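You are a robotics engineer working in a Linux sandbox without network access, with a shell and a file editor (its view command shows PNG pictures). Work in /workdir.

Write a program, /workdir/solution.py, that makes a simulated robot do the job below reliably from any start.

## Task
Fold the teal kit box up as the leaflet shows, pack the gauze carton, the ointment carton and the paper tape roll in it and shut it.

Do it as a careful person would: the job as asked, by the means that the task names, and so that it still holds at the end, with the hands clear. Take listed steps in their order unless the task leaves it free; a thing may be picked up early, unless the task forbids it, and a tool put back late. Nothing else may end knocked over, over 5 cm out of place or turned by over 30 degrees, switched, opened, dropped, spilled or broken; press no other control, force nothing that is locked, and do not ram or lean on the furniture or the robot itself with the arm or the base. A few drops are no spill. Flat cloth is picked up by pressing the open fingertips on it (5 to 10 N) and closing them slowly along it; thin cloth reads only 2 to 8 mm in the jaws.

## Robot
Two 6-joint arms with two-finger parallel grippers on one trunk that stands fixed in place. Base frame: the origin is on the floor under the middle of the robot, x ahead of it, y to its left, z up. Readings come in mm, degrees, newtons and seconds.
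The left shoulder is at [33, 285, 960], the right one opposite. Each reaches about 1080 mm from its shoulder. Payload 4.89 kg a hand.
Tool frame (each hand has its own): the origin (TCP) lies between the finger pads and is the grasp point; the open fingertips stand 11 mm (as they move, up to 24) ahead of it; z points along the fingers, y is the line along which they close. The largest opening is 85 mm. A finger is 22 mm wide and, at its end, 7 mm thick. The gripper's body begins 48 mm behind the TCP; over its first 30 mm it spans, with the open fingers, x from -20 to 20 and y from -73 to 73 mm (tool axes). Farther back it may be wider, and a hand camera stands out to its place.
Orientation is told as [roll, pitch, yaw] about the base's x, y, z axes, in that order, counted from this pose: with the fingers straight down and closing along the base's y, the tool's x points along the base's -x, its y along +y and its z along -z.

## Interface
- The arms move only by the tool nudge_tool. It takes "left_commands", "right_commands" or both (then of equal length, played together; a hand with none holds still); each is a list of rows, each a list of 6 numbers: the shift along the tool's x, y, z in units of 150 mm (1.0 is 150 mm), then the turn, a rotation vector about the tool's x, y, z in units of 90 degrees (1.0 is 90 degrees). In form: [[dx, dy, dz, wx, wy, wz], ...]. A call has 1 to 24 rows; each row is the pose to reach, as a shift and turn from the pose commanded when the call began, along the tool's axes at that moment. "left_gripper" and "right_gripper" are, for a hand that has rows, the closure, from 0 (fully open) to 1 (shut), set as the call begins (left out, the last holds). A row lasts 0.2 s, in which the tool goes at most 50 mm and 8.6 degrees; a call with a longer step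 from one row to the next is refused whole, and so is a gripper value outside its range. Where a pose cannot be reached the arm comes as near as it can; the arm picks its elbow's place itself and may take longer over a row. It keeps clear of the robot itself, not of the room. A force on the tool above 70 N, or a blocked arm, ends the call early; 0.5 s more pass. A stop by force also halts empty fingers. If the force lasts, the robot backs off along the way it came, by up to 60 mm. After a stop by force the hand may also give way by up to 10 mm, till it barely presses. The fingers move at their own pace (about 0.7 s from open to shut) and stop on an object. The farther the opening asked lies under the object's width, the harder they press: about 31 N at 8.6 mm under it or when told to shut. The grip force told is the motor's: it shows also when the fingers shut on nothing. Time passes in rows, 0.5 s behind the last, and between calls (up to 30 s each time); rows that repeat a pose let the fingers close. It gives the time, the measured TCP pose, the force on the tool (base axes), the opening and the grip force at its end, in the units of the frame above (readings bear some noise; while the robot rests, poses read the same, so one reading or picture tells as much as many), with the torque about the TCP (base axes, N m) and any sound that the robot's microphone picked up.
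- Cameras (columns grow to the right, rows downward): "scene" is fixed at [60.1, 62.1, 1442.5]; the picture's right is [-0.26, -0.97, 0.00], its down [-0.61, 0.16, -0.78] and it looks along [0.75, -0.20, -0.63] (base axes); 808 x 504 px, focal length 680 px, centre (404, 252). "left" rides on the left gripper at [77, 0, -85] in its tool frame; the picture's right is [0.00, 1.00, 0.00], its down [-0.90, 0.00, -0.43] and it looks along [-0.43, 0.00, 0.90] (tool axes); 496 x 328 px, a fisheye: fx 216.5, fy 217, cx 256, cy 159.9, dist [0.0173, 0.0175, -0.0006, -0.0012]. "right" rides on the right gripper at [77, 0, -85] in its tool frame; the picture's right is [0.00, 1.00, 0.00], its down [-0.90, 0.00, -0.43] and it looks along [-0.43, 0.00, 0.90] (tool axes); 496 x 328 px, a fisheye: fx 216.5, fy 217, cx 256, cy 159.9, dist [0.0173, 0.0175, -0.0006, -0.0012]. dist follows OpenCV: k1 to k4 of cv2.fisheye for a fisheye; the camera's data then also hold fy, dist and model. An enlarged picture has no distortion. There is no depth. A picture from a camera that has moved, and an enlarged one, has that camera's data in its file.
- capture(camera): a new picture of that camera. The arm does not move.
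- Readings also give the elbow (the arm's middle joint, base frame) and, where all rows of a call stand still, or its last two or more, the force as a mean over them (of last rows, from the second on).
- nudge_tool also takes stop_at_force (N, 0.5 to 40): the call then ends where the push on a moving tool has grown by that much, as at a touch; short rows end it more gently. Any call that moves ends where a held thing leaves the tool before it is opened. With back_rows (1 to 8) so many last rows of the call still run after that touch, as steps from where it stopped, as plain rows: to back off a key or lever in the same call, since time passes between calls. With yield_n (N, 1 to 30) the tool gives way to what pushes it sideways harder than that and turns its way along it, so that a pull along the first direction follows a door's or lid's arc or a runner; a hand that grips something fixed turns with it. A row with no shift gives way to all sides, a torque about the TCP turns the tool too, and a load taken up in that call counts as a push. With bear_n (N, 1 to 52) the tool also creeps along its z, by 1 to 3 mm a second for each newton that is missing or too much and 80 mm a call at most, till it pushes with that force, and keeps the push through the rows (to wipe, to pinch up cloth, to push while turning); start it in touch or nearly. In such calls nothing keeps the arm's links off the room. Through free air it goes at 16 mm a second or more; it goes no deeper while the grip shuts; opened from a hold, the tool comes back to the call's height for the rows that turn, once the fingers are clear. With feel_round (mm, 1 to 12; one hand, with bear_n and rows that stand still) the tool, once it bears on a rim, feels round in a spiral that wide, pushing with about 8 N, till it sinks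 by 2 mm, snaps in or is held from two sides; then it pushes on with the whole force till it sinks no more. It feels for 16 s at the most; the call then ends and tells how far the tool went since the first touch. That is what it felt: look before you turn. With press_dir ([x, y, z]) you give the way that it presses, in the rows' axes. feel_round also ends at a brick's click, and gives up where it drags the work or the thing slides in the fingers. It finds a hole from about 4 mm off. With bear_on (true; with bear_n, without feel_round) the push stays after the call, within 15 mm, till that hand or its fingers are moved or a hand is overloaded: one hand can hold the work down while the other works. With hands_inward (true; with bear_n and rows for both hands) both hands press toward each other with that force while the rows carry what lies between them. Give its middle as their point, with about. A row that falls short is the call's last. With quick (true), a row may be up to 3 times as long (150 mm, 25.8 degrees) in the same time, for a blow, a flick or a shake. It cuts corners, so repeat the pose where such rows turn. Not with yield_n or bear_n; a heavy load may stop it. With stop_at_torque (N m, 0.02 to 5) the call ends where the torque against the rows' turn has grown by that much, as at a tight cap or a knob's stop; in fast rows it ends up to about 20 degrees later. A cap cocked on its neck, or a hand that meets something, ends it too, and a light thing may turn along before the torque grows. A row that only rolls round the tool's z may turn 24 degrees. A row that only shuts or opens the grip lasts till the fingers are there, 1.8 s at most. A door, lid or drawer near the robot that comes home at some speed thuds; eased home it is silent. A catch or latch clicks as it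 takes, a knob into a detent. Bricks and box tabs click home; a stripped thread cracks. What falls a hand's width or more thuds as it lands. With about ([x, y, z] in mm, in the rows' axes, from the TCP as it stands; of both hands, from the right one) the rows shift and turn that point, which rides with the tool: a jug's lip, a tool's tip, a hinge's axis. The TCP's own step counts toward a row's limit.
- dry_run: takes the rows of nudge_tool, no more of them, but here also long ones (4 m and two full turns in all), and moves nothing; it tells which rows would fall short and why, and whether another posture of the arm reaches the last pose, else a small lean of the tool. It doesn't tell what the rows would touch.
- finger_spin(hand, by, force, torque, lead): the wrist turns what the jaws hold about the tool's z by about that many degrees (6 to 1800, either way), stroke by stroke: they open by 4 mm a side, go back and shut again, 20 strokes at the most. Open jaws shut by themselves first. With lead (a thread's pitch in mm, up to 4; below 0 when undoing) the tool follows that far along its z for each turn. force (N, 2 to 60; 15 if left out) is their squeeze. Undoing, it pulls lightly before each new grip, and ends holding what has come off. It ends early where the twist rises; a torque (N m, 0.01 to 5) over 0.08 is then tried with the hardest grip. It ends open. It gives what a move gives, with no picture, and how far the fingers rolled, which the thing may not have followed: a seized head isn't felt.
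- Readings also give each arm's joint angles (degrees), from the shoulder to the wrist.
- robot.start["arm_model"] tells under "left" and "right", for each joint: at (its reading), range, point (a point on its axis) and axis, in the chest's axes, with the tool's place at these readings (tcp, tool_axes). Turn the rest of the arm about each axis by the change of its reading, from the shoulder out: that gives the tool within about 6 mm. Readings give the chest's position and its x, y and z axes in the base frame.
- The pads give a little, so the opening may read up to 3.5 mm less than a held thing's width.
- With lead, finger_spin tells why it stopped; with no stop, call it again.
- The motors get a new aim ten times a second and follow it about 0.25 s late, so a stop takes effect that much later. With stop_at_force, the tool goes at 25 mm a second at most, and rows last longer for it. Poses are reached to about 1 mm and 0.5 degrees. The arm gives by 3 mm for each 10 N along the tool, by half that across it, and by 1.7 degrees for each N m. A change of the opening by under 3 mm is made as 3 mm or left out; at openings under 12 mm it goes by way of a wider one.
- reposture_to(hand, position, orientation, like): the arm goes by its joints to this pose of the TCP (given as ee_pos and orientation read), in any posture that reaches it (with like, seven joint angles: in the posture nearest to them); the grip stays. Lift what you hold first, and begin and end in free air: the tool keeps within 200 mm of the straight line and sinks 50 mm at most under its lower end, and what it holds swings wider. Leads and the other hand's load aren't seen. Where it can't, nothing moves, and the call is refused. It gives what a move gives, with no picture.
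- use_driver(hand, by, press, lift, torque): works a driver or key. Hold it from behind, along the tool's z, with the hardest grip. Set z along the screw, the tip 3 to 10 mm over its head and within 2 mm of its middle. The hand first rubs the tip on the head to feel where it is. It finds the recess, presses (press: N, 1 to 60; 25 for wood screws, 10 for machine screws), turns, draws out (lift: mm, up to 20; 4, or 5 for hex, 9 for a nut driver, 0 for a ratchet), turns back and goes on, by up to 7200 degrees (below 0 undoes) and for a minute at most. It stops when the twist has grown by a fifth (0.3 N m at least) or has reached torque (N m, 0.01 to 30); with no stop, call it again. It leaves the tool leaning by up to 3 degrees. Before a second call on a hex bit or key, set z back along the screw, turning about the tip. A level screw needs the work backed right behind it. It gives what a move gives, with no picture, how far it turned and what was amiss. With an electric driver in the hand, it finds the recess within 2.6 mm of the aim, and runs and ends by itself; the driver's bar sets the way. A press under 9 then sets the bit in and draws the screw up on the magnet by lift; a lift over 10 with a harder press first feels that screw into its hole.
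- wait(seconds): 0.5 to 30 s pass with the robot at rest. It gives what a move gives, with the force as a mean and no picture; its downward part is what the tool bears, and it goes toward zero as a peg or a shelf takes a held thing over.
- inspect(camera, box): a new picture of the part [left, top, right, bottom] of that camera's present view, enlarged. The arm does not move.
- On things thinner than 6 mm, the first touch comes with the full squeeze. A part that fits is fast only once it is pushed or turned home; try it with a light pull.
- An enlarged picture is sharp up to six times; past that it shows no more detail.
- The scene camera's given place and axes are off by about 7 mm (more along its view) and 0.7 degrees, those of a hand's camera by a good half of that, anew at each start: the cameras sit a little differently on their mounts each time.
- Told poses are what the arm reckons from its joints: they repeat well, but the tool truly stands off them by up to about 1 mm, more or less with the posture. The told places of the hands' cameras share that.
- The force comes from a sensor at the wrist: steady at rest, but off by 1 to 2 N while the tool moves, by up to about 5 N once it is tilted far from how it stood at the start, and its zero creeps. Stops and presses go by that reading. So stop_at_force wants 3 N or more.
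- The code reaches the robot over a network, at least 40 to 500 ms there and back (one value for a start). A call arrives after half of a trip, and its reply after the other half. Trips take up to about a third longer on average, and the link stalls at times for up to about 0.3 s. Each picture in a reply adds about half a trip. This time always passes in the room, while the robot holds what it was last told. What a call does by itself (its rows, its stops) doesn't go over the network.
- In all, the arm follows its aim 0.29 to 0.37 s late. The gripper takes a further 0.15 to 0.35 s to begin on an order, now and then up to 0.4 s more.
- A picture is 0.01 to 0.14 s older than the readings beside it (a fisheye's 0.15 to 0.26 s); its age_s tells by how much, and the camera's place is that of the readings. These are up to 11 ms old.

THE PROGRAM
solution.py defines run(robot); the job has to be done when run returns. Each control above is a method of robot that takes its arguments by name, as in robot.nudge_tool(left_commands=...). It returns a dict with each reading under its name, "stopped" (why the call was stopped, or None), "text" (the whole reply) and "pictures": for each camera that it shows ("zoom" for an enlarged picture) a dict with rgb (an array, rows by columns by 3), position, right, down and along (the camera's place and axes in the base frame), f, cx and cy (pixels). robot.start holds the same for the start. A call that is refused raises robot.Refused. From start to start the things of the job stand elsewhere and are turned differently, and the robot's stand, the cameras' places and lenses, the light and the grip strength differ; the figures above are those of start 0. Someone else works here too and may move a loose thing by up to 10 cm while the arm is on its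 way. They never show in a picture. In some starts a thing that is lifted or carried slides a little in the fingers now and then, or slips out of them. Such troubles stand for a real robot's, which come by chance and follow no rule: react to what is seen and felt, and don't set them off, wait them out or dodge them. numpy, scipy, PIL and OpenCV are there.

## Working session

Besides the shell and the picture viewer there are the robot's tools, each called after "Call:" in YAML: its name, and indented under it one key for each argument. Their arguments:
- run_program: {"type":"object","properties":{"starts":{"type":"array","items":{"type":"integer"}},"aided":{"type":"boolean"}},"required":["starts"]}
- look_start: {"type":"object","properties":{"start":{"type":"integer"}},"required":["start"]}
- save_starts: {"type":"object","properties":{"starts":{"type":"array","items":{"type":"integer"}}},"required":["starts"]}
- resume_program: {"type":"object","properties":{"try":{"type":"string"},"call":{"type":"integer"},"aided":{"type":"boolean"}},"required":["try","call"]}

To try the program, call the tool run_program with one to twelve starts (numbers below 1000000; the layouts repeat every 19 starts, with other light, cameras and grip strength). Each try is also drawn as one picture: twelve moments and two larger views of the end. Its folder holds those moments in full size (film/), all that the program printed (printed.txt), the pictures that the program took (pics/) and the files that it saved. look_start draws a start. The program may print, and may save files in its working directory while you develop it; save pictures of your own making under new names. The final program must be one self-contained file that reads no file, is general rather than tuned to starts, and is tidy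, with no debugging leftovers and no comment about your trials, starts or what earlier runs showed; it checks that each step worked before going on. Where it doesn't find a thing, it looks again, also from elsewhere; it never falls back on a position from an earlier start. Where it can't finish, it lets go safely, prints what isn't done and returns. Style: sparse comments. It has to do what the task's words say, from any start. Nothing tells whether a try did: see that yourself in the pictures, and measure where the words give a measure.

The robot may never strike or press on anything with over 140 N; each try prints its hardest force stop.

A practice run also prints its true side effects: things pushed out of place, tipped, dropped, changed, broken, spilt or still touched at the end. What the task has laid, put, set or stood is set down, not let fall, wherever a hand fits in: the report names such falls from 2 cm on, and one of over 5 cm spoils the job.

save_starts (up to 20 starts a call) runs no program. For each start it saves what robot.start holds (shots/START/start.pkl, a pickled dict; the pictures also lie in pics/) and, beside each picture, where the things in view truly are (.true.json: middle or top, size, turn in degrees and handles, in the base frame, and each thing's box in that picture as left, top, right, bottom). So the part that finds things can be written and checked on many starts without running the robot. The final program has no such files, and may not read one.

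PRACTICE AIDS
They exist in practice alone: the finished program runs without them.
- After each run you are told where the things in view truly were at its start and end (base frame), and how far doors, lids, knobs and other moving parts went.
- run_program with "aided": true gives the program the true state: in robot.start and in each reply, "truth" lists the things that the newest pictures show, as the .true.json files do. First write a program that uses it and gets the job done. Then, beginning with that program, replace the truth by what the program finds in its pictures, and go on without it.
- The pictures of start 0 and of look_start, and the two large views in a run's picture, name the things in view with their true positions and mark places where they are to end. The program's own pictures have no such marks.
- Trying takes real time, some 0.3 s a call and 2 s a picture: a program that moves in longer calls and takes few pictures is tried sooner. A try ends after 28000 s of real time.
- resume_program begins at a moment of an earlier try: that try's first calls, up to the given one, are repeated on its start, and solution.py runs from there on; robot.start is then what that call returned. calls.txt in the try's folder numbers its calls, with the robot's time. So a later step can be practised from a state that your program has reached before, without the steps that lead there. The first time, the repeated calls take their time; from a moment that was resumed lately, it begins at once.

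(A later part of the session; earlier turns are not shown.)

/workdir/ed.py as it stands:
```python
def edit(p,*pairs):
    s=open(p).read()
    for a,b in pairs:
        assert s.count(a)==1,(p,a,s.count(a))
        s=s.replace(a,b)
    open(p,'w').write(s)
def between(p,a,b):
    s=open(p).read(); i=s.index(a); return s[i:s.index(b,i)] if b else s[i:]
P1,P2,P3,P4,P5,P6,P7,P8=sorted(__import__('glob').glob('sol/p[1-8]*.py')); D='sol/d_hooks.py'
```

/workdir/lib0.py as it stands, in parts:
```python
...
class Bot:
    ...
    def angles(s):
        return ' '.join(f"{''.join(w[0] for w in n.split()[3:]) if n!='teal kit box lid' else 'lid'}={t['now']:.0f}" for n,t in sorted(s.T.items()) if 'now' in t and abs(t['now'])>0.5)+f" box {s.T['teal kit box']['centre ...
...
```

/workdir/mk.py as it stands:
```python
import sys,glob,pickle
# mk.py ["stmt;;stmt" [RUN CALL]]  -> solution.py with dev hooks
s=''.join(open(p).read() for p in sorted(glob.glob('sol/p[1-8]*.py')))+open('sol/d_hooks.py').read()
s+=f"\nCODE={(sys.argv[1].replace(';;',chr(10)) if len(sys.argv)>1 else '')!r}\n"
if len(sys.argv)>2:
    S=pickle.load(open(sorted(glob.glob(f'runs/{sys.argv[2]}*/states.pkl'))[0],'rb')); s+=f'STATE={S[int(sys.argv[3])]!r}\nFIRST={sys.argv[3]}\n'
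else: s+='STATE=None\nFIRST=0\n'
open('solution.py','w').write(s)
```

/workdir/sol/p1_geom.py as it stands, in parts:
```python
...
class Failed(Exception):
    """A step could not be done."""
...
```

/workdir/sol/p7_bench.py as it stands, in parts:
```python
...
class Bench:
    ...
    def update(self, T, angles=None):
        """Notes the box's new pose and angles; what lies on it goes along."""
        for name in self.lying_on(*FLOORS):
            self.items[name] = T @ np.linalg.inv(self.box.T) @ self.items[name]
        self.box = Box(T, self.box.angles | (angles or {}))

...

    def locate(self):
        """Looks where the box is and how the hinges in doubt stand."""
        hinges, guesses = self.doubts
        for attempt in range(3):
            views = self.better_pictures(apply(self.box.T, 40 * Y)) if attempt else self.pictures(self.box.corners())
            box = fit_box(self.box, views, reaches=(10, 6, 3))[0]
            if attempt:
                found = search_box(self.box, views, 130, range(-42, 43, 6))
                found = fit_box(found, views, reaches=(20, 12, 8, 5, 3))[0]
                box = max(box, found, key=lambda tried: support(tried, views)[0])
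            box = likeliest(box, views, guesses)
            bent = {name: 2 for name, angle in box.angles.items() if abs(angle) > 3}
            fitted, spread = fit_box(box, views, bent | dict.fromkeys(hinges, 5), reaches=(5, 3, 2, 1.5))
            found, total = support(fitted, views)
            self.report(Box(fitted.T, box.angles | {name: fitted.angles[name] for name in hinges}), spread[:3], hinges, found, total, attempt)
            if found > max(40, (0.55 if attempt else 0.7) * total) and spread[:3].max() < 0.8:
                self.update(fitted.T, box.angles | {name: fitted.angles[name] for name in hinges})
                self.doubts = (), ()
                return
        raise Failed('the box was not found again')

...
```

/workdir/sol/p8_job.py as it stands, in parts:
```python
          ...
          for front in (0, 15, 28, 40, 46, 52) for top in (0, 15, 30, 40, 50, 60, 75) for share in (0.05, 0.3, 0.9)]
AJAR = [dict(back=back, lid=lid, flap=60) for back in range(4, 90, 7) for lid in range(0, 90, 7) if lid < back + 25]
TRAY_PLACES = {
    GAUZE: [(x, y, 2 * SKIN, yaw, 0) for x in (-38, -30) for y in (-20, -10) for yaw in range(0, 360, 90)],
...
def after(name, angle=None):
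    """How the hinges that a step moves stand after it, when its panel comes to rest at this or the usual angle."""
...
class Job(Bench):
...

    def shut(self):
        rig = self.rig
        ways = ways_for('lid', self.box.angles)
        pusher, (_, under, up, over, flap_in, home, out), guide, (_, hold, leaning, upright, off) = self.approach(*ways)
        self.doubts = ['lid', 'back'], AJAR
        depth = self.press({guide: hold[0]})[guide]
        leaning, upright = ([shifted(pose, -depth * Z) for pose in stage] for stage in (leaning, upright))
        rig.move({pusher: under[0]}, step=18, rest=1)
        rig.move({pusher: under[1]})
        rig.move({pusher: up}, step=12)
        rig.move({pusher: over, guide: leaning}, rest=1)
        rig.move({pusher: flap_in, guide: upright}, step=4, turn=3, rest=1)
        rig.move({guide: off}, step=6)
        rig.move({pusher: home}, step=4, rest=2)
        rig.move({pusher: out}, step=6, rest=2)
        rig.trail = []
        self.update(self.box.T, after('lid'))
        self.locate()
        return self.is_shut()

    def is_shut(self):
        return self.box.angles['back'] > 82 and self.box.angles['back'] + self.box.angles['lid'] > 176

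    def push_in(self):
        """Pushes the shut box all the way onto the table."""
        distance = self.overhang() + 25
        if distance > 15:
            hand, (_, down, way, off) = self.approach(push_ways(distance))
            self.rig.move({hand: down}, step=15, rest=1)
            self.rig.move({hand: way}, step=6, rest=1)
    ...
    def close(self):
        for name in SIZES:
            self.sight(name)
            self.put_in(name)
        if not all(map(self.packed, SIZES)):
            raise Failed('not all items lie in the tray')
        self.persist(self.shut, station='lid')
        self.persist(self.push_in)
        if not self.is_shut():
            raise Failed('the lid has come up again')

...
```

View /tmp/a.png

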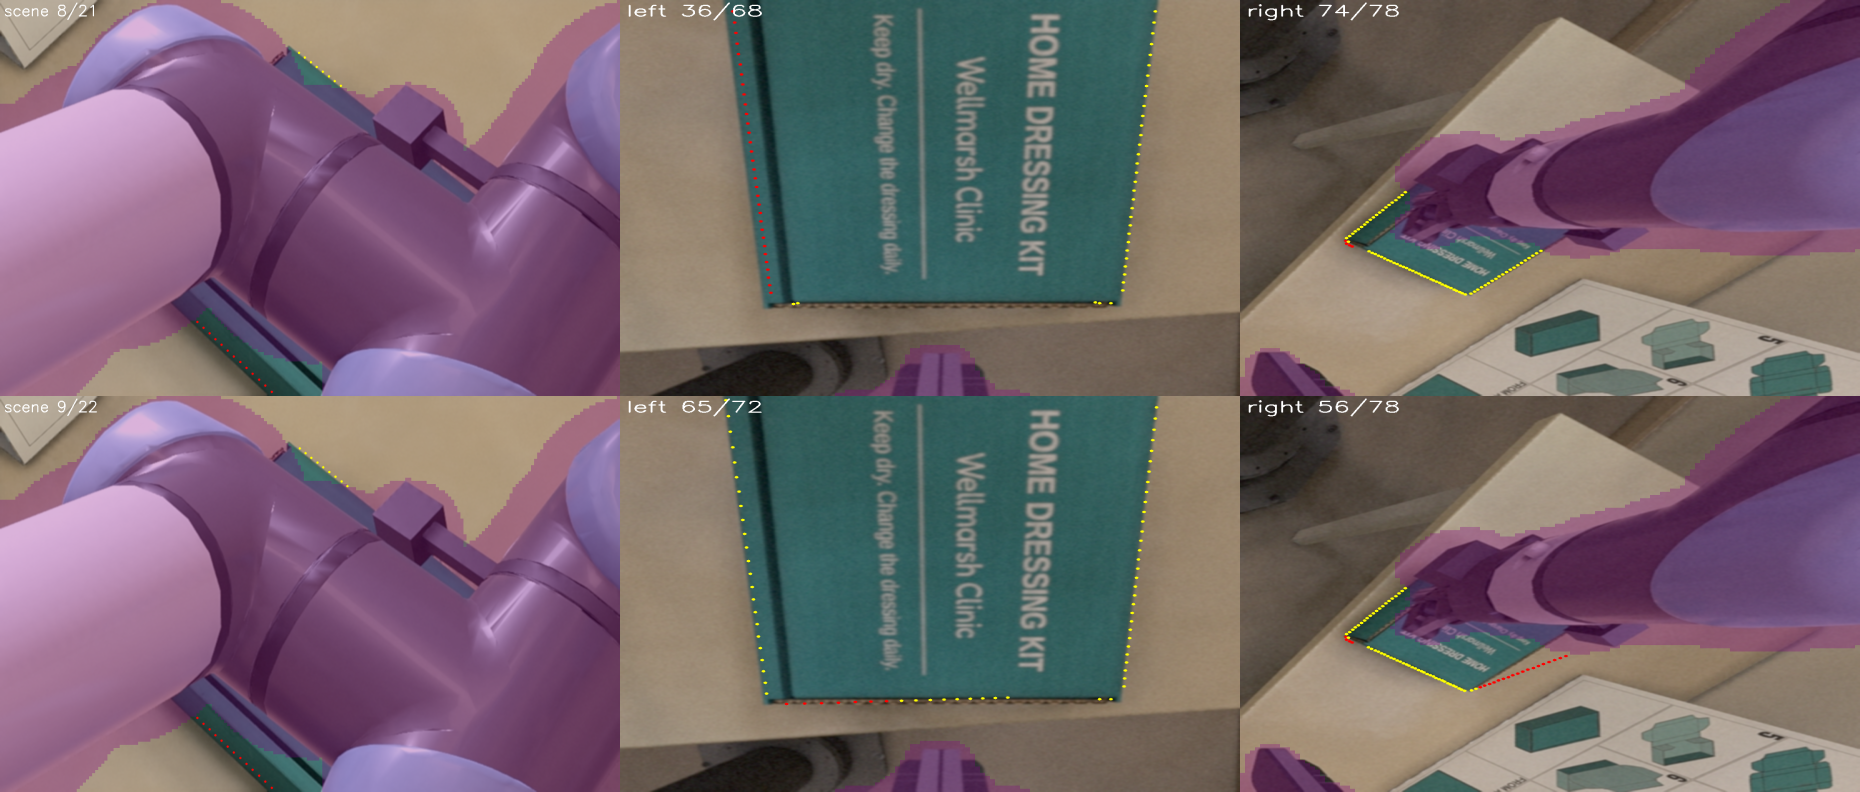

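```bash
cd /workdir; cat sol/p6_ways.py | sed -n 1,425p
```

```text
# ---------------------------------------------------------------- choosing among ways to do a move

NEVER = 1e3


def strain(room, comfort):
    return np.where(room < 0, NEVER, 10 * np.clip(1 - room / comfort, 0, 1) ** 2)


class Ways:
    """Ways for one hand to do a move. Make turns a choice into the stages of a path, in the work's axes;
    the last entry of a choice is its cost. The gripper keeps off the blocks; its pads may meet the touched.
    In so many last poses, the work rides along."""

    def __init__(self, make, choices, blocks=(), touched=(), opening=0.0, load=(), riding=0):
        self.make, self.opening, self.load, self.blocks = make, opening, load, list(blocks)
        paths = np.array([np.concatenate(make(*choice[:-1])) for choice in choices])
        grip = np.array([*gripper_balls(opening), *load])
        balls = carried(paths[:, :paths.shape[1] - riding], grip)
        costs = (np.array([choice[-1] for choice in choices], float)
                 + strain(clearance(balls, grip[:, 3], blocks).min(1), 6) / 2
                 + strain(clearance(balls[..., PADS:, :], grip[PADS:, 3], touched).min(1), 10) / 2)
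        good = np.flatnonzero(costs < NEVER / 2)
        self.choices, self.costs = [choices[k][:-1] for k in good], costs[good]
        ends = np.cumsum([len(stage) for stage in make(*choices[0][:-1])]) - 1
        self.paths = paths[good][:, np.union1d(ends, np.linspace(0, ends[-1], 7).round().astype(int))]

    def shun(self, choices):
        self.costs = self.costs + [4 * choices.count(choice) for choice in self.choices]

    def rated(self, hand, T, walls, keep):
        """The best of them for this hand: their costs, their choices, and the arm's balls on the way."""
        poses = in_room(T, self.paths)
        q = joints(hand, poses)
        slack = np.minimum(q - JOINT_LOW, JOINT_HIGH - q).min((1, 2), initial=NEVER)
        costs = self.costs + strain(slack, 20) + NEVER * (np.abs(np.diff(q[..., 5])) > 150).any(1)
        tall = [b for b in moved_blocks(T, self.blocks) if b[0][2, 3] > T[2, 3] + 70]
        left, good = [k for k in np.argsort(costs) if costs[k] < NEVER], []
        while left and len(good) < keep / 2:
            batch, left = left[:keep], left[keep:]
            arm = Posture(hand, poses[batch], self.opening, self.load)
            costs[batch] += (strain(arm.own_room().min(1), 40) + strain(arm.room(walls).min(1), 25)
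                             + strain(arm.room(tall, arm.gripper).min(1), 25))
            good += [k for k in batch if costs[k] < NEVER]
        good.sort(key=costs.__getitem__)
        arm = Posture(hand, poses[good], self.opening, self.load)
        return costs[good], [self.choices[k] for k in good], arm.balls[:, :, PADS - 2:], arm.shy_radii[PADS - 2:]


def choose(T, walls, worker, helper=None, hands=HANDS, keep=80):
    """The cost of the easiest way to do a move, the working hand, and the choices for it and the helping hand."""
    best = (NEVER, None, None, None)
    for hand in hands:
        costs, choices, balls, radii = worker.rated(hand, T, walls, keep)
        if not choices or costs[0] >= best[0]:
            continue
        if helper is None:
            idle = Posture(OTHER[hand], rest_pose(OTHER[hand], walls), WIDEST)
            other_costs, other_choices, others, other_radii = np.zeros(1), [None], idle.balls[None, None], idle.shy_radii + 12
        else:
            other_costs, other_choices, others, other_radii = helper.rated(OTHER[hand], T, walls, 3 * keep)
        for cost, choice, arm in zip(costs, choices, balls):
            count = np.searchsorted(other_costs, best[0] - cost - 0.3)
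            if count == 0:
                break
            gaps = np.full(count, 500.0)
            for pose in arm:
                near = np.flatnonzero(gaps > 0)
                gaps[near] = np.minimum(gaps[near], ball_gaps(pose, radii, others[near], other_radii).min(1))
            totals = cost + other_costs[:count] + strain(gaps - 4, 30)
            if totals.min() < best[0]:
                best = (totals.min(), hand, choice, other_choices[totals.argmin()])
    return best


# ---------------------------------------------------------------- the moves, in box axes

EDGE = 46.0  # where the table's edge runs under the box
TABLE_TOP = [block(np.eye(4), (-600, -900, -30), (EDGE, 900, 0))]
WALL_TOP = 50.8
PRELOAD = 5.0  # a finger that is sent this far into the card presses with about 15 N
FINGER = grid((-11, 11), (-7, 7), np.arange(-30, 0.1))  # the edges of the shut fingers, from the middle of their tip
SPINS = range(0, 360, 30)


def tilt(spin, lean_x=0.0, lean_y=0.0):
    """Fingers down, the camera to -x at spin 0; the wrist leans toward +x and +y."""
    return rot([-lean_y, lean_x, 0]) @ rot(spin * Z) @ DOWN


def tool(point, R, anchor=(0, 0, 24)):
    return frame(R, np.asarray(point, float) - R @ anchor)


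def standing(point, R):
    """Shut fingers that stand on a level face at this point."""
    return tool(np.asarray(point, float) - (FINGER @ R[2]).min() * Z, R)


def touching(name, angles, R, spot):
    """Shut fingers that touch a panel's outer face, their tip behind this spot of it."""
    F = panel_frame(name, angles)
    points = FINGER @ R.T @ F[:3, :3]
    reach = points[PANELS[name].holds(points + spot), 2].max()
    return tool(apply(F, spot - (SKIN + reach) * Z), R)


def raised(pose, height):
    return frame(pose[:3, :3], [*pose[:2, 3], height])


def swept(angles, name, last):
    """All panels as obstacles, one of them on its way to this angle."""
    still = [n for n in NAMES if n not in family(name)]
    return card(angles, still) + [b for a in span(angles[name], last, 30) for b in card(angles | {name: a}, family(name))]


def beside(angles, name):
    """The table and the panels that stay still while this one is folded."""
    return TABLE_TOP + card(angles, [n for n in NAMES if n not in family(name) + [PANELS[name].parent]])


def leans(most, step=10):
    steps = np.arange(-most, most + 1, step)
    return [(x, y) for x in steps for y in steps if np.hypot(x, y) <= most + 1]


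def press_ways(spots, blocks, most=30, strokes=(np.eye(4),)):
    """A shut finger comes down on one of the spots (x, y, z, cost), and may drag the card by these motions.
    Stages: above, touching, dragging."""
    def make(x, y, z, spin, lean_x, lean_y):
        pose = standing((x, y, z), tilt(spin, lean_x, lean_y))
        return [raised(pose, 115)], [pose], [stroke @ pose for stroke in strokes]

    choices = [(x, y, z, spin, *lean, cost + np.hypot(*lean) / 20)
               for x, y, z, cost in spots for spin in SPINS for lean in leans(most, most / 2)]
    return Ways(make, choices, higher_than(spots[0][2] + 6, blocks), TABLE_TOP, riding=len(strokes))


def look_ways(target, distance, most=30):
    """The hand's camera gets the target into the clear part of its picture."""
    def make(spin, lean_x, lean_y):
        return [[tool(target, tilt(spin, lean_x, lean_y), np.array([77, 0, -85]) + distance * unit(np.array([-0.1, 0, 1])))]]

    return Ways(make, [(spin, *lean, np.hypot(*lean) / 20) for spin in SPINS for lean in leans(most, most / 2)])


def on_card(*spots):
    return [(x, y, 2 * SKIN, cost) for x, y, cost in spots]


def flip_ways(angles, name, bend, y):
    """A finger takes a side or a wing from below and folds it over. Stages: above, in, up, back, out."""
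    panel = PANELS[name]
    out = panel.out
    flat = angles[name] < 45
    first = angles[name] - 18 if not flat else -12 if out[0] > 0 else np.degrees(np.arcsin(29 / panel.length))
    spot = panel.corners[0] * X + (panel.length - 12) * out + y * Y

    def make(spin, lean, sideways):
        def at(angle):
            R = rot(out[0] * (lean - np.interp(angle, (75, 165), (0, 25))) * Y) @ tilt(spin, 0, sideways)
            return touching(name, angles | {name: angle}, R, spot)

        start, back = at(first), [at(a) for a in span(bend - 10, 55, 20)]
        outside = shifted(start, (38 if flat else 8) * out)
        return ([raised(outside, 115)], [outside], [start], [at(a) for a in span(first, bend, 12)[1:]], back,
                [raised(back[-1], 115)])

    usual = 45 if out[0] > 0 else 35
    choices = [(spin, lean, sideways, abs(wrap(spin, 180)) / 25 + abs(lean - usual) / 5 + abs(sideways) / 20)
               for spin in SPINS for lean in (usual - 8, usual, usual + 8) for sideways in (-30, -15, 0, 15, 30)]
    return Ways(make, choices, beside(angles, name))


def seesaw_ways(angles, name, bend, y):
    """Both open fingertips rock the blank over the table's edge, so that its far side rises.
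    Stages: above, down on the card, tilted, flat again, out."""
    pivot, anchor = EDGE * X, (0, 0, tip_lead(WIDEST))

    def make(spin, sideways):
        R = tilt(spin, 0, sideways)
        corner = 11 * np.sin(np.radians(abs(sideways)))

        def rocked(angle, depth):
            on = tool((EDGE - 13, y, 2 * SKIN + corner), R, anchor)
            return shifted(frame(rot(angle * Y), pivot) @ frame(p=-pivot) @ on, -depth * Z)

        return ([rocked(0, -90)], [rocked(0, -25), rocked(0, 3)],
                [rocked(7, 3), rocked(14, 3)], [rocked(7, 4), rocked(-2, 8)], [rocked(0, -20), rocked(0, -100)])

    choices = [(spin, sideways, abs(sideways) / 8) for spin in (90, 270) for sideways in (-20, -10, 0, 10, 20)]
    tall = [b for b in swept(angles, name, bend) if b[0][2, 3] > 8]
    return Ways(make, choices, tall, opening=WIDEST)


def ear_ways(angles, name, bend):
    """An upright finger sweeps an ear round into the tray. That tilts the side outward, so on its way out
    the finger presses the ear down. Stages as for a side."""
    panel = PANELS[name]
    x, y = np.sign(panel.corners[0, :2])

    def make(spin, lean_x, lean_y):
        R = tilt(spin, lean_x, lean_y)

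        def at(angle):
            return touching(name, angles | {name: angle}, R, np.array([102 * x, 108 * y, 0]))

        first = angles[name] - 25
        start, back = at(first), [at(a) for a in span(bend - 10, 60, 20)]
        on_top = tool((62 * x, 68.5 * y, 45.5 + 9 * abs(R[0, 2])), R)
        return ([raised(start, 115)], [start], [start], [at(a) for a in span(first, bend, 15)[1:]], back,
                [raised(back[-1], 95), raised(on_top, 95), shifted(on_top, 8 * Z), *[on_top] * 4, raised(on_top, 115)])

    choices = [(spin, *lean, np.hypot(*lean) / 12) for spin in SPINS for lean in leans(20)]
    return Ways(make, choices, beside(angles, name), card(angles, [panel.parent]))


def lift_ways(angles, name, bend):
    """A finger that lies nearly level lifts a wall or the flap by its overhanging end. Stages as for a side."""
    panel = PANELS[name]
    spot = np.array([64, 284, 0]) if name == 'flap' else np.array([76, 74 * panel.out[1], 0]) + 26 * panel.out

    def make(spin, lean, sideways):
        def at(angle):
            return touching(name, angles | {name: angle}, rot(sideways * Z) @ tilt(spin, lean), spot)

        start, back = at(min(angles[name], 60) - 16), [at(a) for a in span(bend - 10, 10, 20)]
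        outside, off = shifted(start, 60 * X), shifted(back[-1], 70 * X)
        return ([raised(outside, 115)], [outside], [start], [at(a) for a in span(angles[name] - 10, bend, 12)], back,
                [off, raised(off, 115)])

    beside_wing, spins = name == 'back', range(0, 360, 90 if name == 'front' else 180)
    choices = [(spin, lean, turn, (spin != 180) + abs(lean - 64) / 5 + abs(turn) / 8)
               for spin in spins for lean in (52, 60, 68, 76) for turn in (-24, -12, 0, 12, 24)
               if not beside_wing or (lean >= 60 and turn <= 0)]
    return Ways(make, choices, beside(angles, name))


def lower_ways(angles):
    """A finger lays the raised lid flat again. Stages: above, down."""
    def make(spin, lean_x, lean_y):
        way = [standing(apply(panel_frame('lid', {'back': a}), (0, 220, SKIN)), tilt(spin, lean_x, lean_y))
               for a in np.linspace(angles['back'] + angles['lid'] + 15, 0, 8)]
        return [shifted(way[0], 40 * Z)], way

    choices = [(spin, *lean, np.hypot(*lean) / 20) for spin in SPINS for lean in leans(30, 15) if lean[1] <= 0]
    return Ways(make, choices, card(angles, ['near side', 'far side']))


def top_ways(angles):
    """A shut finger pushes the front wall up and bends its upper part over the ears. Stages as for a side."""
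    front, top, inner = (angles[name] for name in family('front'))
    states = [(a, top, inner) for a in np.linspace(front - 14, 90, 6)]
    states += [(90, a, a / 8) for a in range(12, 97, 12) if a > top] + [(90, 97, 25)]

    def make(spin, lean_x, lean_y):
        def at(state):
            spot = np.interp(sum(state), (45, 90), (-152, -161)) * Y
            return touching('inner', dict(zip(family('front'), state)), tilt(spin, lean_x, lean_y), spot)

        start, back = at(states[0]), [at(state) for state in ((90, 80, 10), (75, 60, 10), (45, 50, 5))]
        outside = shifted(start, -35 * Y)
        return [raised(outside, 115)], [outside], [start], [at(s) for s in states[1:]], back, [raised(back[-1], 115)]

    choices = [(spin, lean_x, lean_y, abs(lean_x) / 8 + abs(lean_y + 20) / 10)
               for spin in SPINS for lean_x in (-20, -10, 0, 10, 20) for lean_y in (-30, -20, -10)]
    return Ways(make, choices, beside(angles, 'front'))


ROLL_OPENING = 40.0
# Opening, y and height while the inner wall goes down. A fingertip that has to slide down a slope would curl.
# The pinch rises with the wall as its tabs ride over the base, and then draws them down into their slots.
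ROLL_ARC = ((40, -57.5, 42), (40, -58.5, 39), (36, -60.5, 33), (31, -63, 27), (27, -64.5, 19), (27, -64, 6),
            (18, -67.5, 9.5), (0, -70.5, 12), (0, -72, 13), (0, -70.5, 4))


def roll_ways(angles):
    """The half open gripper takes the bent wall between its fingers. One sets it upright and backs it, the other
    brings the inner wall down. Stages: above, upright, down, out."""
    def make(spin, lean_x):
        def at(y, z, lean=0.0, off=0):
            return tool((0, y, z + 11 * np.sin(np.radians(abs(lean_x)))), rot(lean * X) @ tilt(spin, lean_x),
                        (0, off if spin == 0 else -off, tip_lead(ROLL_OPENING)))

        upright = [PANELS['front'].bent(a - 90) @ at(-77, 42, np.clip(a - 42, 0, 24), -ROLL_OPENING / 2)
                   for a in np.linspace(min(angles['front'], 60), 90, 6)]
        outside = shifted(upright[0], -40 * upright[0][:3, 2])
        return [raised(outside, 130)], [outside, *upright], [at(y, z) for _, y, z in ROLL_ARC], [at(-69, 7), at(-69, 90)]

    choices = [(spin, lean, abs(lean) / 4) for spin in (0, 180) for lean in (-20, -10, 0, 10, 20)]
    return Ways(make, choices, beside(angles, 'front'), opening=ROLL_OPENING)


FRONT_FINGER = grid((-11, 11), (0,), np.arange(-30, 0.1, 2))
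FRONT_FINGER = np.vstack([FRONT_FINGER + d * Y for d in (-3.5, 3.5)])


def shut_ways(angles):
    """From the near side, one finger of the open gripper swings the lid over, while the other comes to lie
    behind the back wall and keeps it upright. Stages: above, in, up, over, flap in, down, home, out."""
    def make(spin, lean, turn):
        side = 1 if spin == 180 else -1
        tip = np.array([0, 46 * side, tip_lead(WIDEST)])

        def at(wall, lid, x, roll, behind=None):
            R = rot(-roll * X) @ rot(turn * Z) @ tilt(spin, lean)
            F = panel_frame('lid', {'back': wall, 'lid': lid})
            pusher, backer = ((FRONT_FINGER - d * tip * Y) @ R.T + x * X for d in (0, 2))
            point = apply(F, [x, 122, -SKIN - (pusher[pusher[:, 0] < 88.6] @ F[:3, 2]).max()])
            along = 80
            if behind is not None:
                along = (75.4 + behind - backer[backer[:, 0] < 92, 1].min() - point[1]) / F[1, 1]
            return tool(point + along * F[:3, 1], R, tip)

        def rising(total):
            return at(0.62 * total, 0.38 * total, np.interp(total, (20, 70), (74, 70)), np.interp(total, (0, 90), (20, 45)))

        def lowering(lid, behind=0):
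            return at(90, lid, 70, min(45, 105 - lid), behind)

        start = at(-3, 0, 74, 20)
        outside = shifted(start, 60 * X)
        return ([raised(outside, 115)], [outside, start], [rising(t) for t in range(0, 121, 8)],
                [rising(128), rising(136), lowering(52, 4), lowering(56, 1), lowering(62)],
                [lowering(a) for a in (61, 60, 66, 72, 78)], [lowering(a) for a in range(80, 93, 2)],
                [shifted(lowering(92), 70 * Z)])

    choices = [(spin, lean, turn, (spin == 0) + abs(lean - 60) / 2 + abs(turn) / 2)
               for spin in (0, 180) for lean in (55, 60, 65) for turn in (0,)]
    return Ways(make, choices, TABLE_TOP + card(angles, ['near side']), opening=WIDEST)


def guide_ways(angles):
    """A shut finger holds the tray by the top of its front wall and guides the flap in behind it.
    Stages: above, holding, leaning back, upright again, out."""
    def make(x, spin, lean_x):
        def at(lean, y=-63, up=0):
            R = rot(lean * X) @ tilt(spin, lean_x)
            height = WALL_TOP + (75.4 + y) * np.tan(np.radians(lean)) + 7 * np.sin(np.radians(abs(lean_x)))
            return tool((x, y, height + up), R, (-11, 0, 24))

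        return ([at(5, up=60)], [at(5)], [at(15), at(30), at(40)], [at(20), at(5)], [at(5, -72, 6), at(5, -110, 60)])

    choices = [(x, 90, lean, abs(x) / 10 + abs(lean) / 3) for x in (-20, 0) for lean in (-20, -10, 0, 10)]
    raised_lid = [b for total in (90, 104) for b in card(angles | {'back': 0.62 * total, 'lid': 0.38 * total}, family('lid'))]
    return Ways(make, choices, raised_lid)


def carry_ways(motions):
    """The gripper takes the tray by its front wall and slides it by these motions. Stages: above, down, along."""
    def make(spin, lean):
        pose = standing((0, -70.5, 15), tilt(spin, lean))
        return [raised(pose, 115)], [pose], [motion @ pose for motion in motions]

    return Ways(make, [(spin, lean, abs(lean) / 6) for spin in (0, 180) for lean in (-30, -15, 0, 15, 30)], opening=35)


def push_ways(distance):
    """A finger pushes the shut box onto the table. Stages: above, down, along, off."""
    def make(spin, lean):
        R = tilt(spin, lean)
        pose = shifted(standing((93, 0, 14), R), -(FINGER @ R[0]).min() * X)
        outside = shifted(pose, 15 * X)
        return [raised(outside, 115)], [outside], [shifted(pose, -distance * X)], [shifted(outside, -distance * X)]

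    return Ways(make, [(spin, lean, abs(lean - 10) / 10) for spin in (0, 90, 180, 270) for lean in (5, 15, 30)])


def pull_ways(name, shift):
    """A finger reaches out along x for an item's top and drags it by this shift; the farther it gets, the less
    the item tips. Stages: above, touching, along."""
    _, width, height = SIZES[name]

    def make(share, spin, lean_x, lean_y):
        pose = standing((share * width, 0, height), tilt(spin, lean_x, lean_y))
        return [shifted(pose, 70 * Z - 50 * X)], [pose], [shifted(pose, shift)]

    choices = [(share, spin, x, y, np.hypot(x, y) / 20 + 100 * (0.3 - share) ** 2) for share in (0.3, 0.15, 0, -0.15, -0.3)
               for spin in SPINS for x in (0, -15, -30, -45, -60, -70) for y in (-15, 0, 15)]
    return Ways(make, choices, [block(np.eye(4), (-600, -600, -30), (600, 600, 0))])


class Grasp:
    """How an item is held: across its width or its length, the fingers leaning about the line they close along."""

    def __init__(self, name, turn, lean):
        length, width, self.height = SIZES[name]
        self.name, self.turn, self.lean = name, turn, lean
        self.width = length if turn else width
        lead = tip_lead(self.width)
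        sin, cos = np.sin(np.radians(abs(lean))), np.cos(np.radians(lean))
        self.tool = tool((0, 0, 3 + 7 * cos + 11 * sin), tilt(0, lean), (0, 0, lead - 7))
        balls = item_balls(name)
        self.load = np.c_[apply(np.linalg.inv(frame(rot(turn * Z)) @ self.tool), balls[:, :3]), balls[:, 3]]

    def ways(self, places, blocks, opening, load=()):
        """To the item at one of the places (x, y, z, yaw, cost), in the item's own axes.
        Stages: a pose that has it in view, down, up."""
        def make(x, y, z, yaw):
            pose = frame(rot((yaw + self.turn) * Z), (x, y, z)) @ self.tool
            above = shifted(pose, (75 - z) * Z)
            return ([above if len(load) else shifted(pose, 35 * Z - 70 * pose[:3, 2])],
                    [shifted(pose, 40 * Z), shifted(pose, 20 * Z), pose], [above])

        return Ways(make, places, blocks, opening=opening, load=load)

    def taking(self, blocks):
        """The jaws turn a carton that lies askew between them, which takes room."""
        def cost(yaw):
            balls = item_balls(self.name)
            cramped = clearance(apply(frame(rot(yaw * Z)), balls[:, :3]), balls[:, 3], blocks) < 3
            return 0 if self.name == TAPE or yaw == 0 else abs(yaw) / 3 * (1 + 2 * cramped)

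        askew = {GAUZE: (0, -12, 12), OINTMENT: (0, -15, 15, -30, 30, -42, 42), TAPE: range(0, 180, 20)}[self.name]
        places = [(0, 0, 0, yaw + half, cost(yaw)) for yaw in askew for half in (0, 180)]
        return self.ways(places, blocks, WIDEST if self.name != TAPE else 75.0)

    def putting(self, places, blocks):
        return self.ways(places, blocks, self.width + 8, self.load)


def grasps(name):
    return [Grasp(name, turn, lean) for lean in (0, -15, 15, -30, 30, -42, 42, -52, 52)
            for turn in ((0, 90) if name == GAUZE else (0,))]
```

```bash
cd /workdir; export OMP_NUM_THREADS=1; cat > t_e.py <<'E'
from ed import *
edit(P7,('''    def locate(self):
        """Looks where the box is and how the hinges in doubt stand."""
        hinges, guesses = self.doubts
        for attempt in range(3):
''','''    def locate(self, thorough=False):
        """Looks where the box is and how the hinges in doubt stand."""
        hinges, guesses = self.doubts
        for attempt in range(1 if thorough else 0, 3):
'''))
edit(P8,('''        self.update(self.box.T, after('lid'))
        self.locate()
        return self.is_shut()

    def is_shut(self):
        return self.box.angles['back'] > 82 and self.box.angles['back'] + self.box.angles['lid'] > 176
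''','''        self.update(self.box.T, after('lid'))
        self.locate()

    def is_shut(self):
        return self.box.angles['back'] > 82 and self.box.angles['back'] + self.box.angles['lid'] > 176

    def stays_shut(self):
        """A lid that seems to be ajar gets a second look, from several sides."""
        if not self.is_shut():
            self.doubts = ['lid', 'back'], AJAR
            self.locate(thorough=True)
        return self.is_shut()
'''),('''    def shut(self):
        rig = self.rig
''','''    def shut(self):
        if not self.is_shut():
            self.swing_lid()
        return self.stays_shut()

    def swing_lid(self):
        """Swings the lid over and tucks its flap in behind the front wall."""
        rig = self.rig
'''),('''        if not self.is_shut():
            raise Failed('the lid has come up again')''','''        if not self.stays_shut():
            raise Failed('the lid has come up again')'''),
('''AJAR = [dict(back=back, lid=lid, flap=60) for back in range(4, 90, 7) for lid in range(0, 90, 7) if lid < back + 25]
''','''AJAR = [dict(back=back, lid=lid, flap=60 if lid < 85 else 87)
        for back in range(4, 90, 7) for lid in range(1, 95, 7) if lid < back + 25]
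'''))
E
python t_e.py; grep -n "AJAR" sol/p8_job.py; python mk.py "j.persist(j.push_in);;j.box.angles['lid']=70;;log(j.stays_shut());;j.let_go()" 064_start55 562; ls runs/064_start55/ | head -8; sed -n 1,283p sol/p5_rig.py
```

```text
16:AJAR = [dict(back=back, lid=lid, flap=60 if lid < 85 else 87)
459:        self.doubts = ['lid', 'back'], AJAR
480:            self.doubts = ['lid', 'back'], AJAR
calls.txt
film
film.png
log.txt
pics
printed.txt
solution.py
states.pkl
# ---------------------------------------------------------------- moving

GRIP_STEP = 3.0  # the fingers close on a carton in steps this small, so as not to dent it
FELT = 3.0  # the least grip force that tells of a thing between them


def rest_pose(hand, blocks):
    """A high pose, as far out of the scene camera's way as the room allows."""
    poses = chain(hand, np.array([(pan, -22.0, 104, 82, 90, 0) for pan in (-20, -10, 0, 10)]))[0]
    return poses[np.minimum(Posture(hand, poses, WIDEST).room(blocks), 60).argmax()]


class Slipped(Failed):
    """A held thing left the fingers."""


class Rig:
    """The robot's controls, in poses of the room."""

    def __init__(self, robot):
        self.robot, self.reading = robot, robot.start
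        self.aim = {h: self.pose(h) for h in HANDS}
        self.target = dict(self.aim)
        self.opening = {h: min(self.width(h), WIDEST) for h in HANDS}
        self.load = {h: () for h in HANDS}
        self.heard, self.trail = '', []
        self.errors = {camera: np.zeros(6) for camera in ('scene', *HANDS)}
        self.first_pose = dict(self.aim)
        self.first_view = {c: self.view(c, robot.start['pictures'].get(c) or robot.capture(camera=c)['pictures'][c])
                           for c in self.errors}

    def pose(self, hand):
        R = Rotation.from_euler('xyz', self.reading[hand + '_orientation'], degrees=True).as_matrix()
        return frame(R @ DOWN, self.reading[hand + '_ee_pos'])

    def force(self, hand):
        return np.array(self.reading[hand + '_force'], float)

    def width(self, hand):
        return self.reading[hand + '_grip_width']

    def squeeze(self, hand):
        return self.reading[hand + '_grip_force']

    def listen(self, reply):
        self.heard += ' '.join(line for line in reply['text'].splitlines() if line.startswith('heard'))
        return reply

    def note(self, reply):
        self.reading = reply
        return self.listen(reply)

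    def wait(self, seconds):
        self.note(self.robot.wait(seconds=seconds))

    def view(self, camera, picture):
        arms = [Posture(h, self.pose(h), min(self.width(h), WIDEST), self.load[h]) for h in HANDS]
        balls = np.vstack([MAST] + [np.c_[arm.balls, arm.radii + 3] for arm in arms])
        return View(camera, picture, self.pose(camera)[:3, :3] if camera in HANDS else np.eye(3), self.errors, balls)

    def look(self, camera, points=None):
        """A picture; with points, enlarged on them, or None where they are out of sight."""
        if points is None:
            return self.view(camera, self.listen(self.robot.capture(camera=camera))['pictures'][camera])
        lens = self.first_view[camera]
        if camera in HANDS:
            points = apply(self.first_pose[camera] @ np.linalg.inv(self.pose(camera)), points)
        pixels = lens.project(points)
        pixels = pixels[lens.inside(pixels)]
        if len(pixels) < 4:
            return None
        size = lens.size
        middle, half = (pixels.max(0) + pixels.min(0)) / 2, np.ptp(pixels, axis=0) / 2 + 12
        if (half > 0.36 * size).any():
            return self.look(camera)
        half = size * max((half / size).max(), 0.125)
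        middle = np.clip(middle, half, size - half)
        reply = self.robot.inspect(camera=camera, box=[int(v) for v in (*(middle - half), *(middle + half))])
        return self.view(camera, self.listen(reply)['pictures']['zoom'])

    def rows(self, keys, step, turn):
        """Key poses of both hands, filled in so that no step is too long, each with its key's number."""
        rows, last = [], self.aim
        for number, key in enumerate(keys):
            count = max(1, *(int(np.ceil(np.max(np.divide(gap(last[h], key[h]), (step, turn))))) for h in HANDS))
            rows += [(number, {h: blend(last[h], key[h], (k + 1) / count) for h in HANDS}) for k in range(count)]
            last = key
        return rows

    def move(self, paths, step=10.0, turn=6.0, rest=0, grip=None, most=36.0, **options):
        """Takes the hands through their poses together, with no more than the most force; a hand without a path
        keeps its target. Tells whether it ended at a touch."""
        paths = {h: np.reshape(paths.get(h, self.target[h]), (-1, 4, 4)) for h in HANDS}
        keys = [{h: p[min(k, len(p) - 1)] for h, p in paths.items()} for k in range(max(map(len, paths.values())) + rest)]
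        self.target = dict(keys[-1])
        passed = [dict(self.aim)]
        self.trail.append((passed, {h: self.opening[h] for h in grip or ()}))
        self.opening.update(grip or {})
        grips = {h + '_gripper': float(1 - opening / WIDEST) for h, opening in (grip or {}).items()}
        rows, stops = self.rows(keys, step, turn), 0
        while rows:
            part, rows = rows[:24], rows[24:]
            commands = {}
            for h in HANDS:
                steps = [np.linalg.inv(self.aim[h]) @ row[h] for _, row in part]
                commands[h + '_commands'] = [[*(S[:3, 3] / 150), *(rotvec(S[:3, :3]) / 90)] for S in steps]
            stop = self.note(self.robot.nudge_tool(**commands, **grips, **options))['stopped']
            self.aim, grips = dict(part[-1][1]), {}
            if not stop:
                short = dict(re.findall(r'(left|right) hand out of reach[^:]*: row (\d+)', self.reading['text']))
                passed += [row for _, row in part[:min((int(number) - 1 for number in short.values()), default=None)]]
                self.settle(short)
                if max(np.linalg.norm(self.force(h)) for h in HANDS) > most:
                    self.target = dict(self.aim)
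                    raise Failed('a hand met something hard')
                continue
            done = min(int(re.search(r'row (\d+)|$', stop).group(1) or 1), len(part))
            self.aim = {h: self.pose(h) for h in HANDS}
            off = [sum(sum(gap(row[h], self.aim[h])) for h in HANDS) for _, row in part[:done]]
            passed += [row for _, row in part[:np.argmin(off)]]
            stops += 1
            if 'left the tool' in stop and not any(map(len, self.load.values())) and stops < 5:
                rows = self.rows(keys[part[done - 1][0]:], step, turn)
                continue
            self.target = dict(self.aim)
            if 'as was asked' in stop:
                return True
            raise (Slipped if 'left the tool' in stop else Failed)(stop.split(';')[0])
        return False

    def draw_back(self):
        """Undoes all moves since the empty hands were last in free air; a held thing goes back to its place."""
        trail = self.trail[::-1]
        try:
            for passed, openings in trail:
                self.move({h: [row[h] for row in passed[::-1]] for h in HANDS}, step=25, turn=8, rest=1, most=np.inf)
                for hand, opening in openings.items():
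                    self.load[hand] = self.load[hand] if opening <= self.opening[hand] else ()
                    self.grip(hand, opening)
        finally:
            self.trail = []

    def grip(self, hand, opening):
        if abs(opening - self.opening[hand]) > 0.5:
            self.move({}, rest=4, grip={hand: opening})

    def check_grip(self, hand):
        """The fingers close a little further before they count as empty."""
        if self.squeeze(hand) < FELT:
            self.grip(hand, self.opening[hand] - GRIP_STEP)
            self.trail.pop()
        if self.squeeze(hand) < FELT:
            raise Slipped('the fingers are empty')

    def settle(self, hands):
        """In free air, or where an arm has fallen short, the measured pose is what counts as commanded."""
        for hand in hands:
            distance, angle = gap(self.aim[hand], self.pose(hand))
            self.aim[hand] = self.pose(hand)
            if distance > 15 or angle > 6:
                self.target = dict(self.aim)
                raise NoWay(f'the {hand} hand did not get to its place')

    def posture(self, hand, poses=None):
        return Posture(hand, self.target[hand] if poses is None else poses, self.opening[hand], self.load[hand])

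    def route(self, hand, start, goal, other, blocks, plain):
        """A path from pose to pose that keeps clear of the blocks and the other arm."""
        other = self.posture(OTHER[hand], other)

        def room(poses):
            arm = self.posture(hand, poses)
            return np.minimum(np.minimum(arm.room(blocks), arm.own_room()),
                              ball_gaps(arm.balls, arm.shy_radii, other.balls, other.shy_radii) - 10)

        def free(poses):
            away = np.linalg.norm(poses[:, None, :3, 3] - ends[:, :3, 3], axis=-1)
            return room(poses) >= np.minimum(22, (room_at_ends - 4 + 0.15 * away).min(1))

        ends = np.array([start, goal])
        room_at_ends = room(ends)
        paths = trial_paths(hand, ends, None if plain else free) if room_at_ends[1] > -3 else ()
        return next((thinned(poses) for poses in paths if free(poses).all()), None)

    def travel(self, goals, blocks, openings=None, step=48):
        """Brings the hands to their goals, one after the other; one that is in the way goes to rest first."""
        empty = not any(map(len, self.load.values()))
        for hand, opening in (openings or {}).items():
            self.grip(hand, min(opening, self.opening[hand]))
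        for hand in HANDS:
            idle, other = hand not in goals, OTHER[hand]
            if idle and other in goals:
                arms = self.posture(hand), self.posture(other, goals[other])
                if ball_gaps(arms[0].balls, arms[0].radii, arms[1].balls, arms[1].radii) < 130:
                    goals = goals | {hand: rest_pose(hand, blocks)}
        goals = [(h, T) for h, T in goals.items() if max(gap(self.target[h], T)) > 0.5]
        asides = [[]] + [[(h, rest_pose(h, blocks))] for h in HANDS]
        asides += [asides[1] + asides[2], asides[2] + asides[1]]
        named = dict(goals)
        for plain, aside, order in itertools.product((True, False), asides, itertools.permutations(goals)):
            poses, legs = dict(self.target), []
            for hand, goal in aside + list(order):
                path = self.route(hand, poses[hand], goal, poses[OTHER[hand]], blocks, plain)
                if path is None:
                    break
                poses[hand] = goal
                legs.append((hand, path))
            else:
                for hand, path in legs:
                    self.trail = [] if empty else self.trail
                    self.move({hand: path}, step=step, turn=8.4, rest=2)
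                    self.settle([hand])
                for hand, opening in (openings or {}).items():
                    self.grip(hand, opening)
                self.trail = [] if empty else self.trail
                return
        raise NoWay(f"no free way for the {' and '.join(named)} hand")


PACE = np.array([1, 1, 1, 0.6, 0.6, 0.3])  # how much each joint's turn moves the arm


def small_steps(*stations):
    """Joint angles in small steps, from the first of these through the others."""
    return np.vstack([np.linspace(a, b, int(np.abs((b - a) * PACE).max() / 1.5) + 2)[1:]
                      for a, b in zip(stations, stations[1:])])


def trial_paths(hand, ends, free):
    """Paths between two poses within the joints' ranges, the plainest first; with a test for free poses, also a
    roundabout one."""
    first, last = joints(hand, ends)
    low, high = np.min([JOINT_LOW, first, last], 0) - 2, np.max([JOINT_HIGH, first, last], 0) + 2
    count = int(np.max(np.divide(gap(*ends), (12, 3)))) + 2
    straight = np.array([blend(*ends, t) for t in np.linspace(0, 1, count)])
    q = joints(hand, straight)
    if ((q > low) & (q < high)).all() and np.abs(np.diff(q, axis=0)).max() < 8:
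        yield straight[1:]
    for lifts in sorted(itertools.product((0, 50, 110, 190), repeat=2), key=sum):
        lifted = joints(hand, np.array([shifted(pose, lift * Z) for pose, lift in zip(ends, lifts)]))
        lifted[:, 2] = np.maximum(lifted[:, 2], np.minimum([first[2], last[2]], 15))
        if ((lifted > low) & (lifted < high)).all():
            yield chain(hand, small_steps(first, *lifted, last))[0]
    low, high = np.maximum(low, np.minimum(first, last) - 45), np.minimum(high, np.maximum(first, last) + 45)
    stations = free and roundabout(first, last, low, high, lambda angles: free(chain(hand, angles)[0]))
    if stations:
        yield chain(hand, small_steps(*stations))[0]


def roundabout(first, last, low, high, free):
    """Stations of a way by the joints: free strokes branch out from both ends till they meet."""
    random, trees = np.random.default_rng(0), ([[first]], [[last]])

    def grow(tree, goal):
        branch = min(tree, key=lambda known: np.linalg.norm((known[-1] - goal) * PACE))
        way = small_steps(branch[-1], goal)
        count = np.argmin([*free(way), False])
        if count:
            tree.append(branch + [way[count - 1]])
        return count == len(way)

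    for k in range(200):
        one, other = trees[k % 2], trees[1 - k % 2]
        grow(one, random.uniform(low, high))
        if grow(other, one[-1][-1]):
            left, stations = trees[0][-1][1:] + trees[1][-1][::-1], [first]
            while left:
                skip = max([0] + [n for n, q in enumerate(left) if free(small_steps(stations[-1], q)).all()])
                stations, left = stations + [left[skip]], left[skip + 1:]
            return stations
    return None


def thinned(poses):
    """As few of the poses as keep each step within one row."""
    kept = [poses[0]]
    for pose, following in zip(poses, poses[1:]):
        distance, angle = gap(kept[-1], following)
        if distance > 42 or angle > 8:
            kept.append(pose)
    return np.array(kept + [poses[-1]])
```

Call:
resume_program:
  try: "064_start55"
  call: 562
  aided: true

```text
start 55: the program ran to its end; ended at 1298 s after 28 calls; force stops 0; side effects: none; picture: runs/065_start55/film.png
truly, at the start (base frame, mm): teal kit box middle [722.0, -195.0, 741.0], turned -123.0 degrees; gauze carton middle [1120.0, -386.0, 751.0], turned -177.0 degrees; teal kit box inside top [723.0, -196.0, 743.0], turned -123.0 degrees; ointment carton middle [955.0, -519.0, 750.0], turned 169.0 degrees; paper tape roll middle [620.0, 247.0, 749.0], turned 79.0 degrees; teal kit box right side middle [658.0, -291.0, 741.0], turned to 0.0 degrees (shut 90.0, open 0.0); teal kit box right front ear middle [575.0, -236.0, 741.0], turned to -0.0 degrees (shut 90.0, open 0.0); teal kit box left front ear middle [702.0, -43.0, 741.0], turned to -0.0 degrees (shut 90.0, open 0.0); teal kit box inner wall middle [594.0, -111.0, 741.0], turned to 0.0 degrees (shut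 90.0, open 0.0); teal kit box right back ear middle [740.0, -345.0, 741.0], turned to 0.0 degrees (shut 90.0, open 0.0); teal kit box wall top middle [617.0, -126.0, 741.0], turned to -0.0 degrees (shut 90.0, open 0.0); teal kit box front wall middle [640.0, -141.0, 741.0], turned to -0.0 degrees (shut 90.0, open 0.0); teal kit box right lid wing middle [826.0, -390.0, 741.0], turned to 0.0 degrees (shut 90.0, open 0.0); teal kit box back wall middle [804.0, -249.0, 741.0], turned to -0.0 degrees (shut 90.0, open 0.0); teal kit box left side middle [786.0, -98.0, 741.0], turned to 0.0 degrees (shut 90.0, open 0.0); leaflet middle [929.0, 42.0, 873.0], turned -48.0 degrees
truly, at the end (base frame, mm): teal kit box inside top [554.0, -39.0, 743.0], turned -141.0 degrees
truly, parts that move: teal kit box right side turns from 90 (shut) to 0 (open) degrees: 0 at the start, 0 to 151.1 on the way, 90.3 at the end; teal kit box right front ear turns from 90 (shut) to 0 (open) degrees: -0 at the start, -46.5 to 152.8 on the way, 89.6 at the end; teal kit box left front ear turns from 90 (shut) to 0 (open) degrees: -0 at the start, -40.6 to 152.7 on the way, 89.6 at the end; teal kit box inner wall turns from 90 (shut) to 0 (open) degrees: 0 at the start, 0 to 108.7 on the way, 94.9 at the end; teal kit box right back ear turns from 90 (shut) to 0 (open) degrees: 0 at the start, -46.4 to 157.1 on the way, 91.1 at the end; teal kit box wall top turns from 90 (shut) to 0 (open) degrees: -0 at the start, -0 to 98.6 on the way, 84.2 at the end; teal kit box front wall turns from 90 (shut) to 0 (open) degrees: -0 at the start, -0 to 90.6 on the way, 89.4 at the end; teal kit box right lid wing turns from 90 (shut) to 0 (open) degrees: 0 at the start, 0 to 162.2 on the way,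 96.9 at the end
```

```bash
cd /workdir; cat runs/065_start55/log.txt | cut -c1-300; cat runs/065_start55/printed.txt | tail -5
```

```text
#565 push_in
   plan l[0,15]
 570 see -44,-279,-6.2 err [ 0.5 -0.4] 0.3 0.89/193 sd0.7
 577 see -122,-272,-6.0 err [0.3 1.3] 0.4 0.83/173 sd0.3 lid=70(93)
 590 see1 -121,-274,-6.0 err [-1.6  2.1] 0.5 0.87/698 sd0.3 back=85(88) lid=93(93)
True
#590 let_go
# 590 end {'front': 89, 'top': 84, 'inner': 95, 'back': 88, 'lid': 93, 'flap': 87, 'ns': 90, 'nfe': 90, 'nbe': 91, 'nw': 97, 'fs': 90, 'ffe': 90, 'fbe': 91, 'fw': 100}
```

View /workdir/runs/065_start55/film.png

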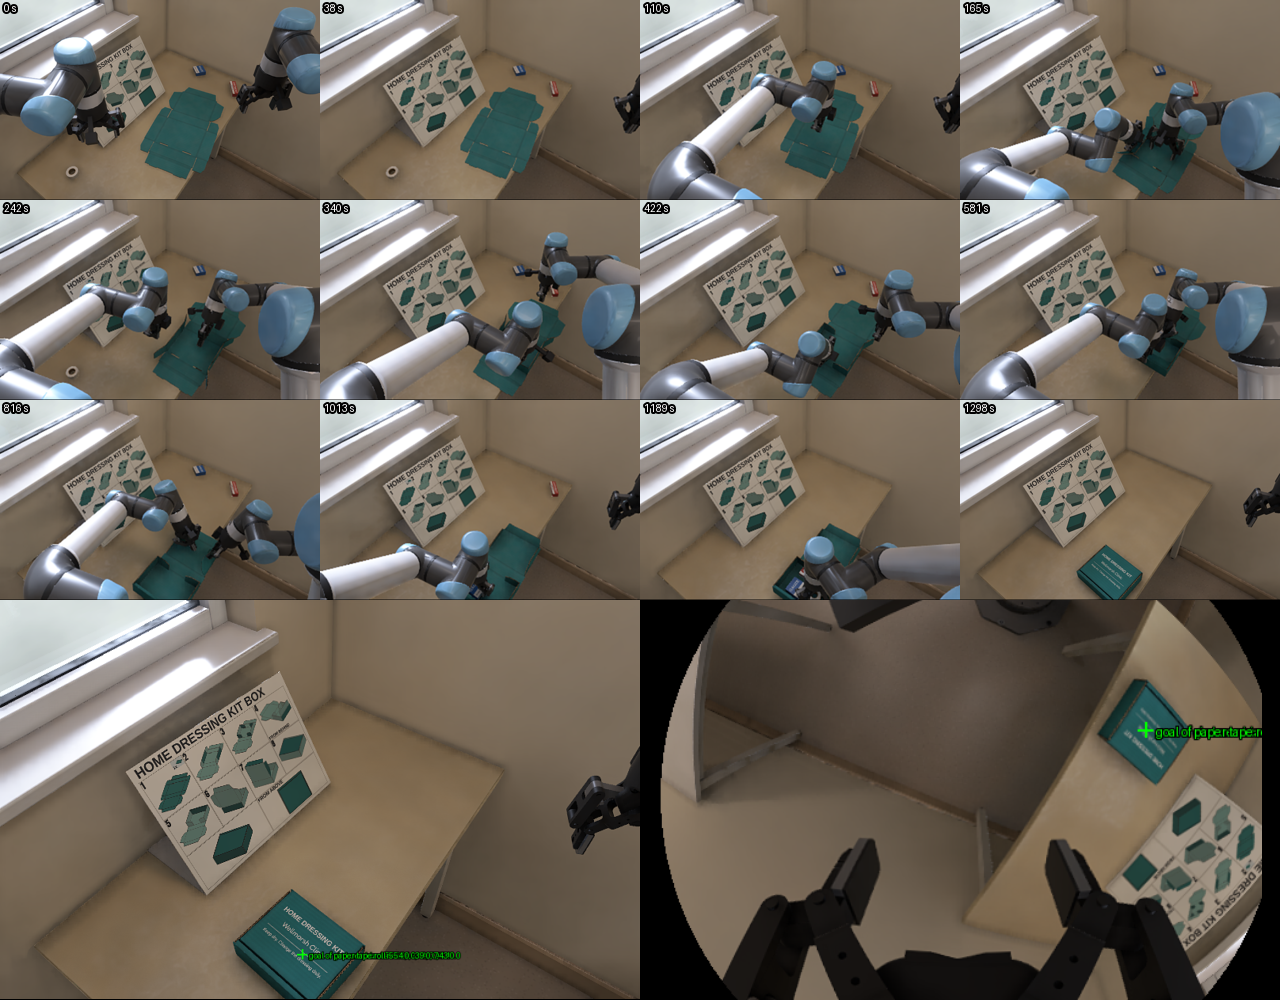

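```bash
cd /workdir; export OMP_NUM_THREADS=1; python mk.py "mv=j.rig.move; once=[1]
def g(paths,*a,**k):
    r=mv(paths,*a,**k)
    if once and k.get('turn')==3 and k.get('step')==4: once.pop(); raise Failed('injected')
    return r
j.rig.move=g
j.persist(j.shut,station='lid');;j.persist(j.push_in);;log(j.stays_shut());;j.let_go()" 064_start55 541
```

```text
(no output)
```

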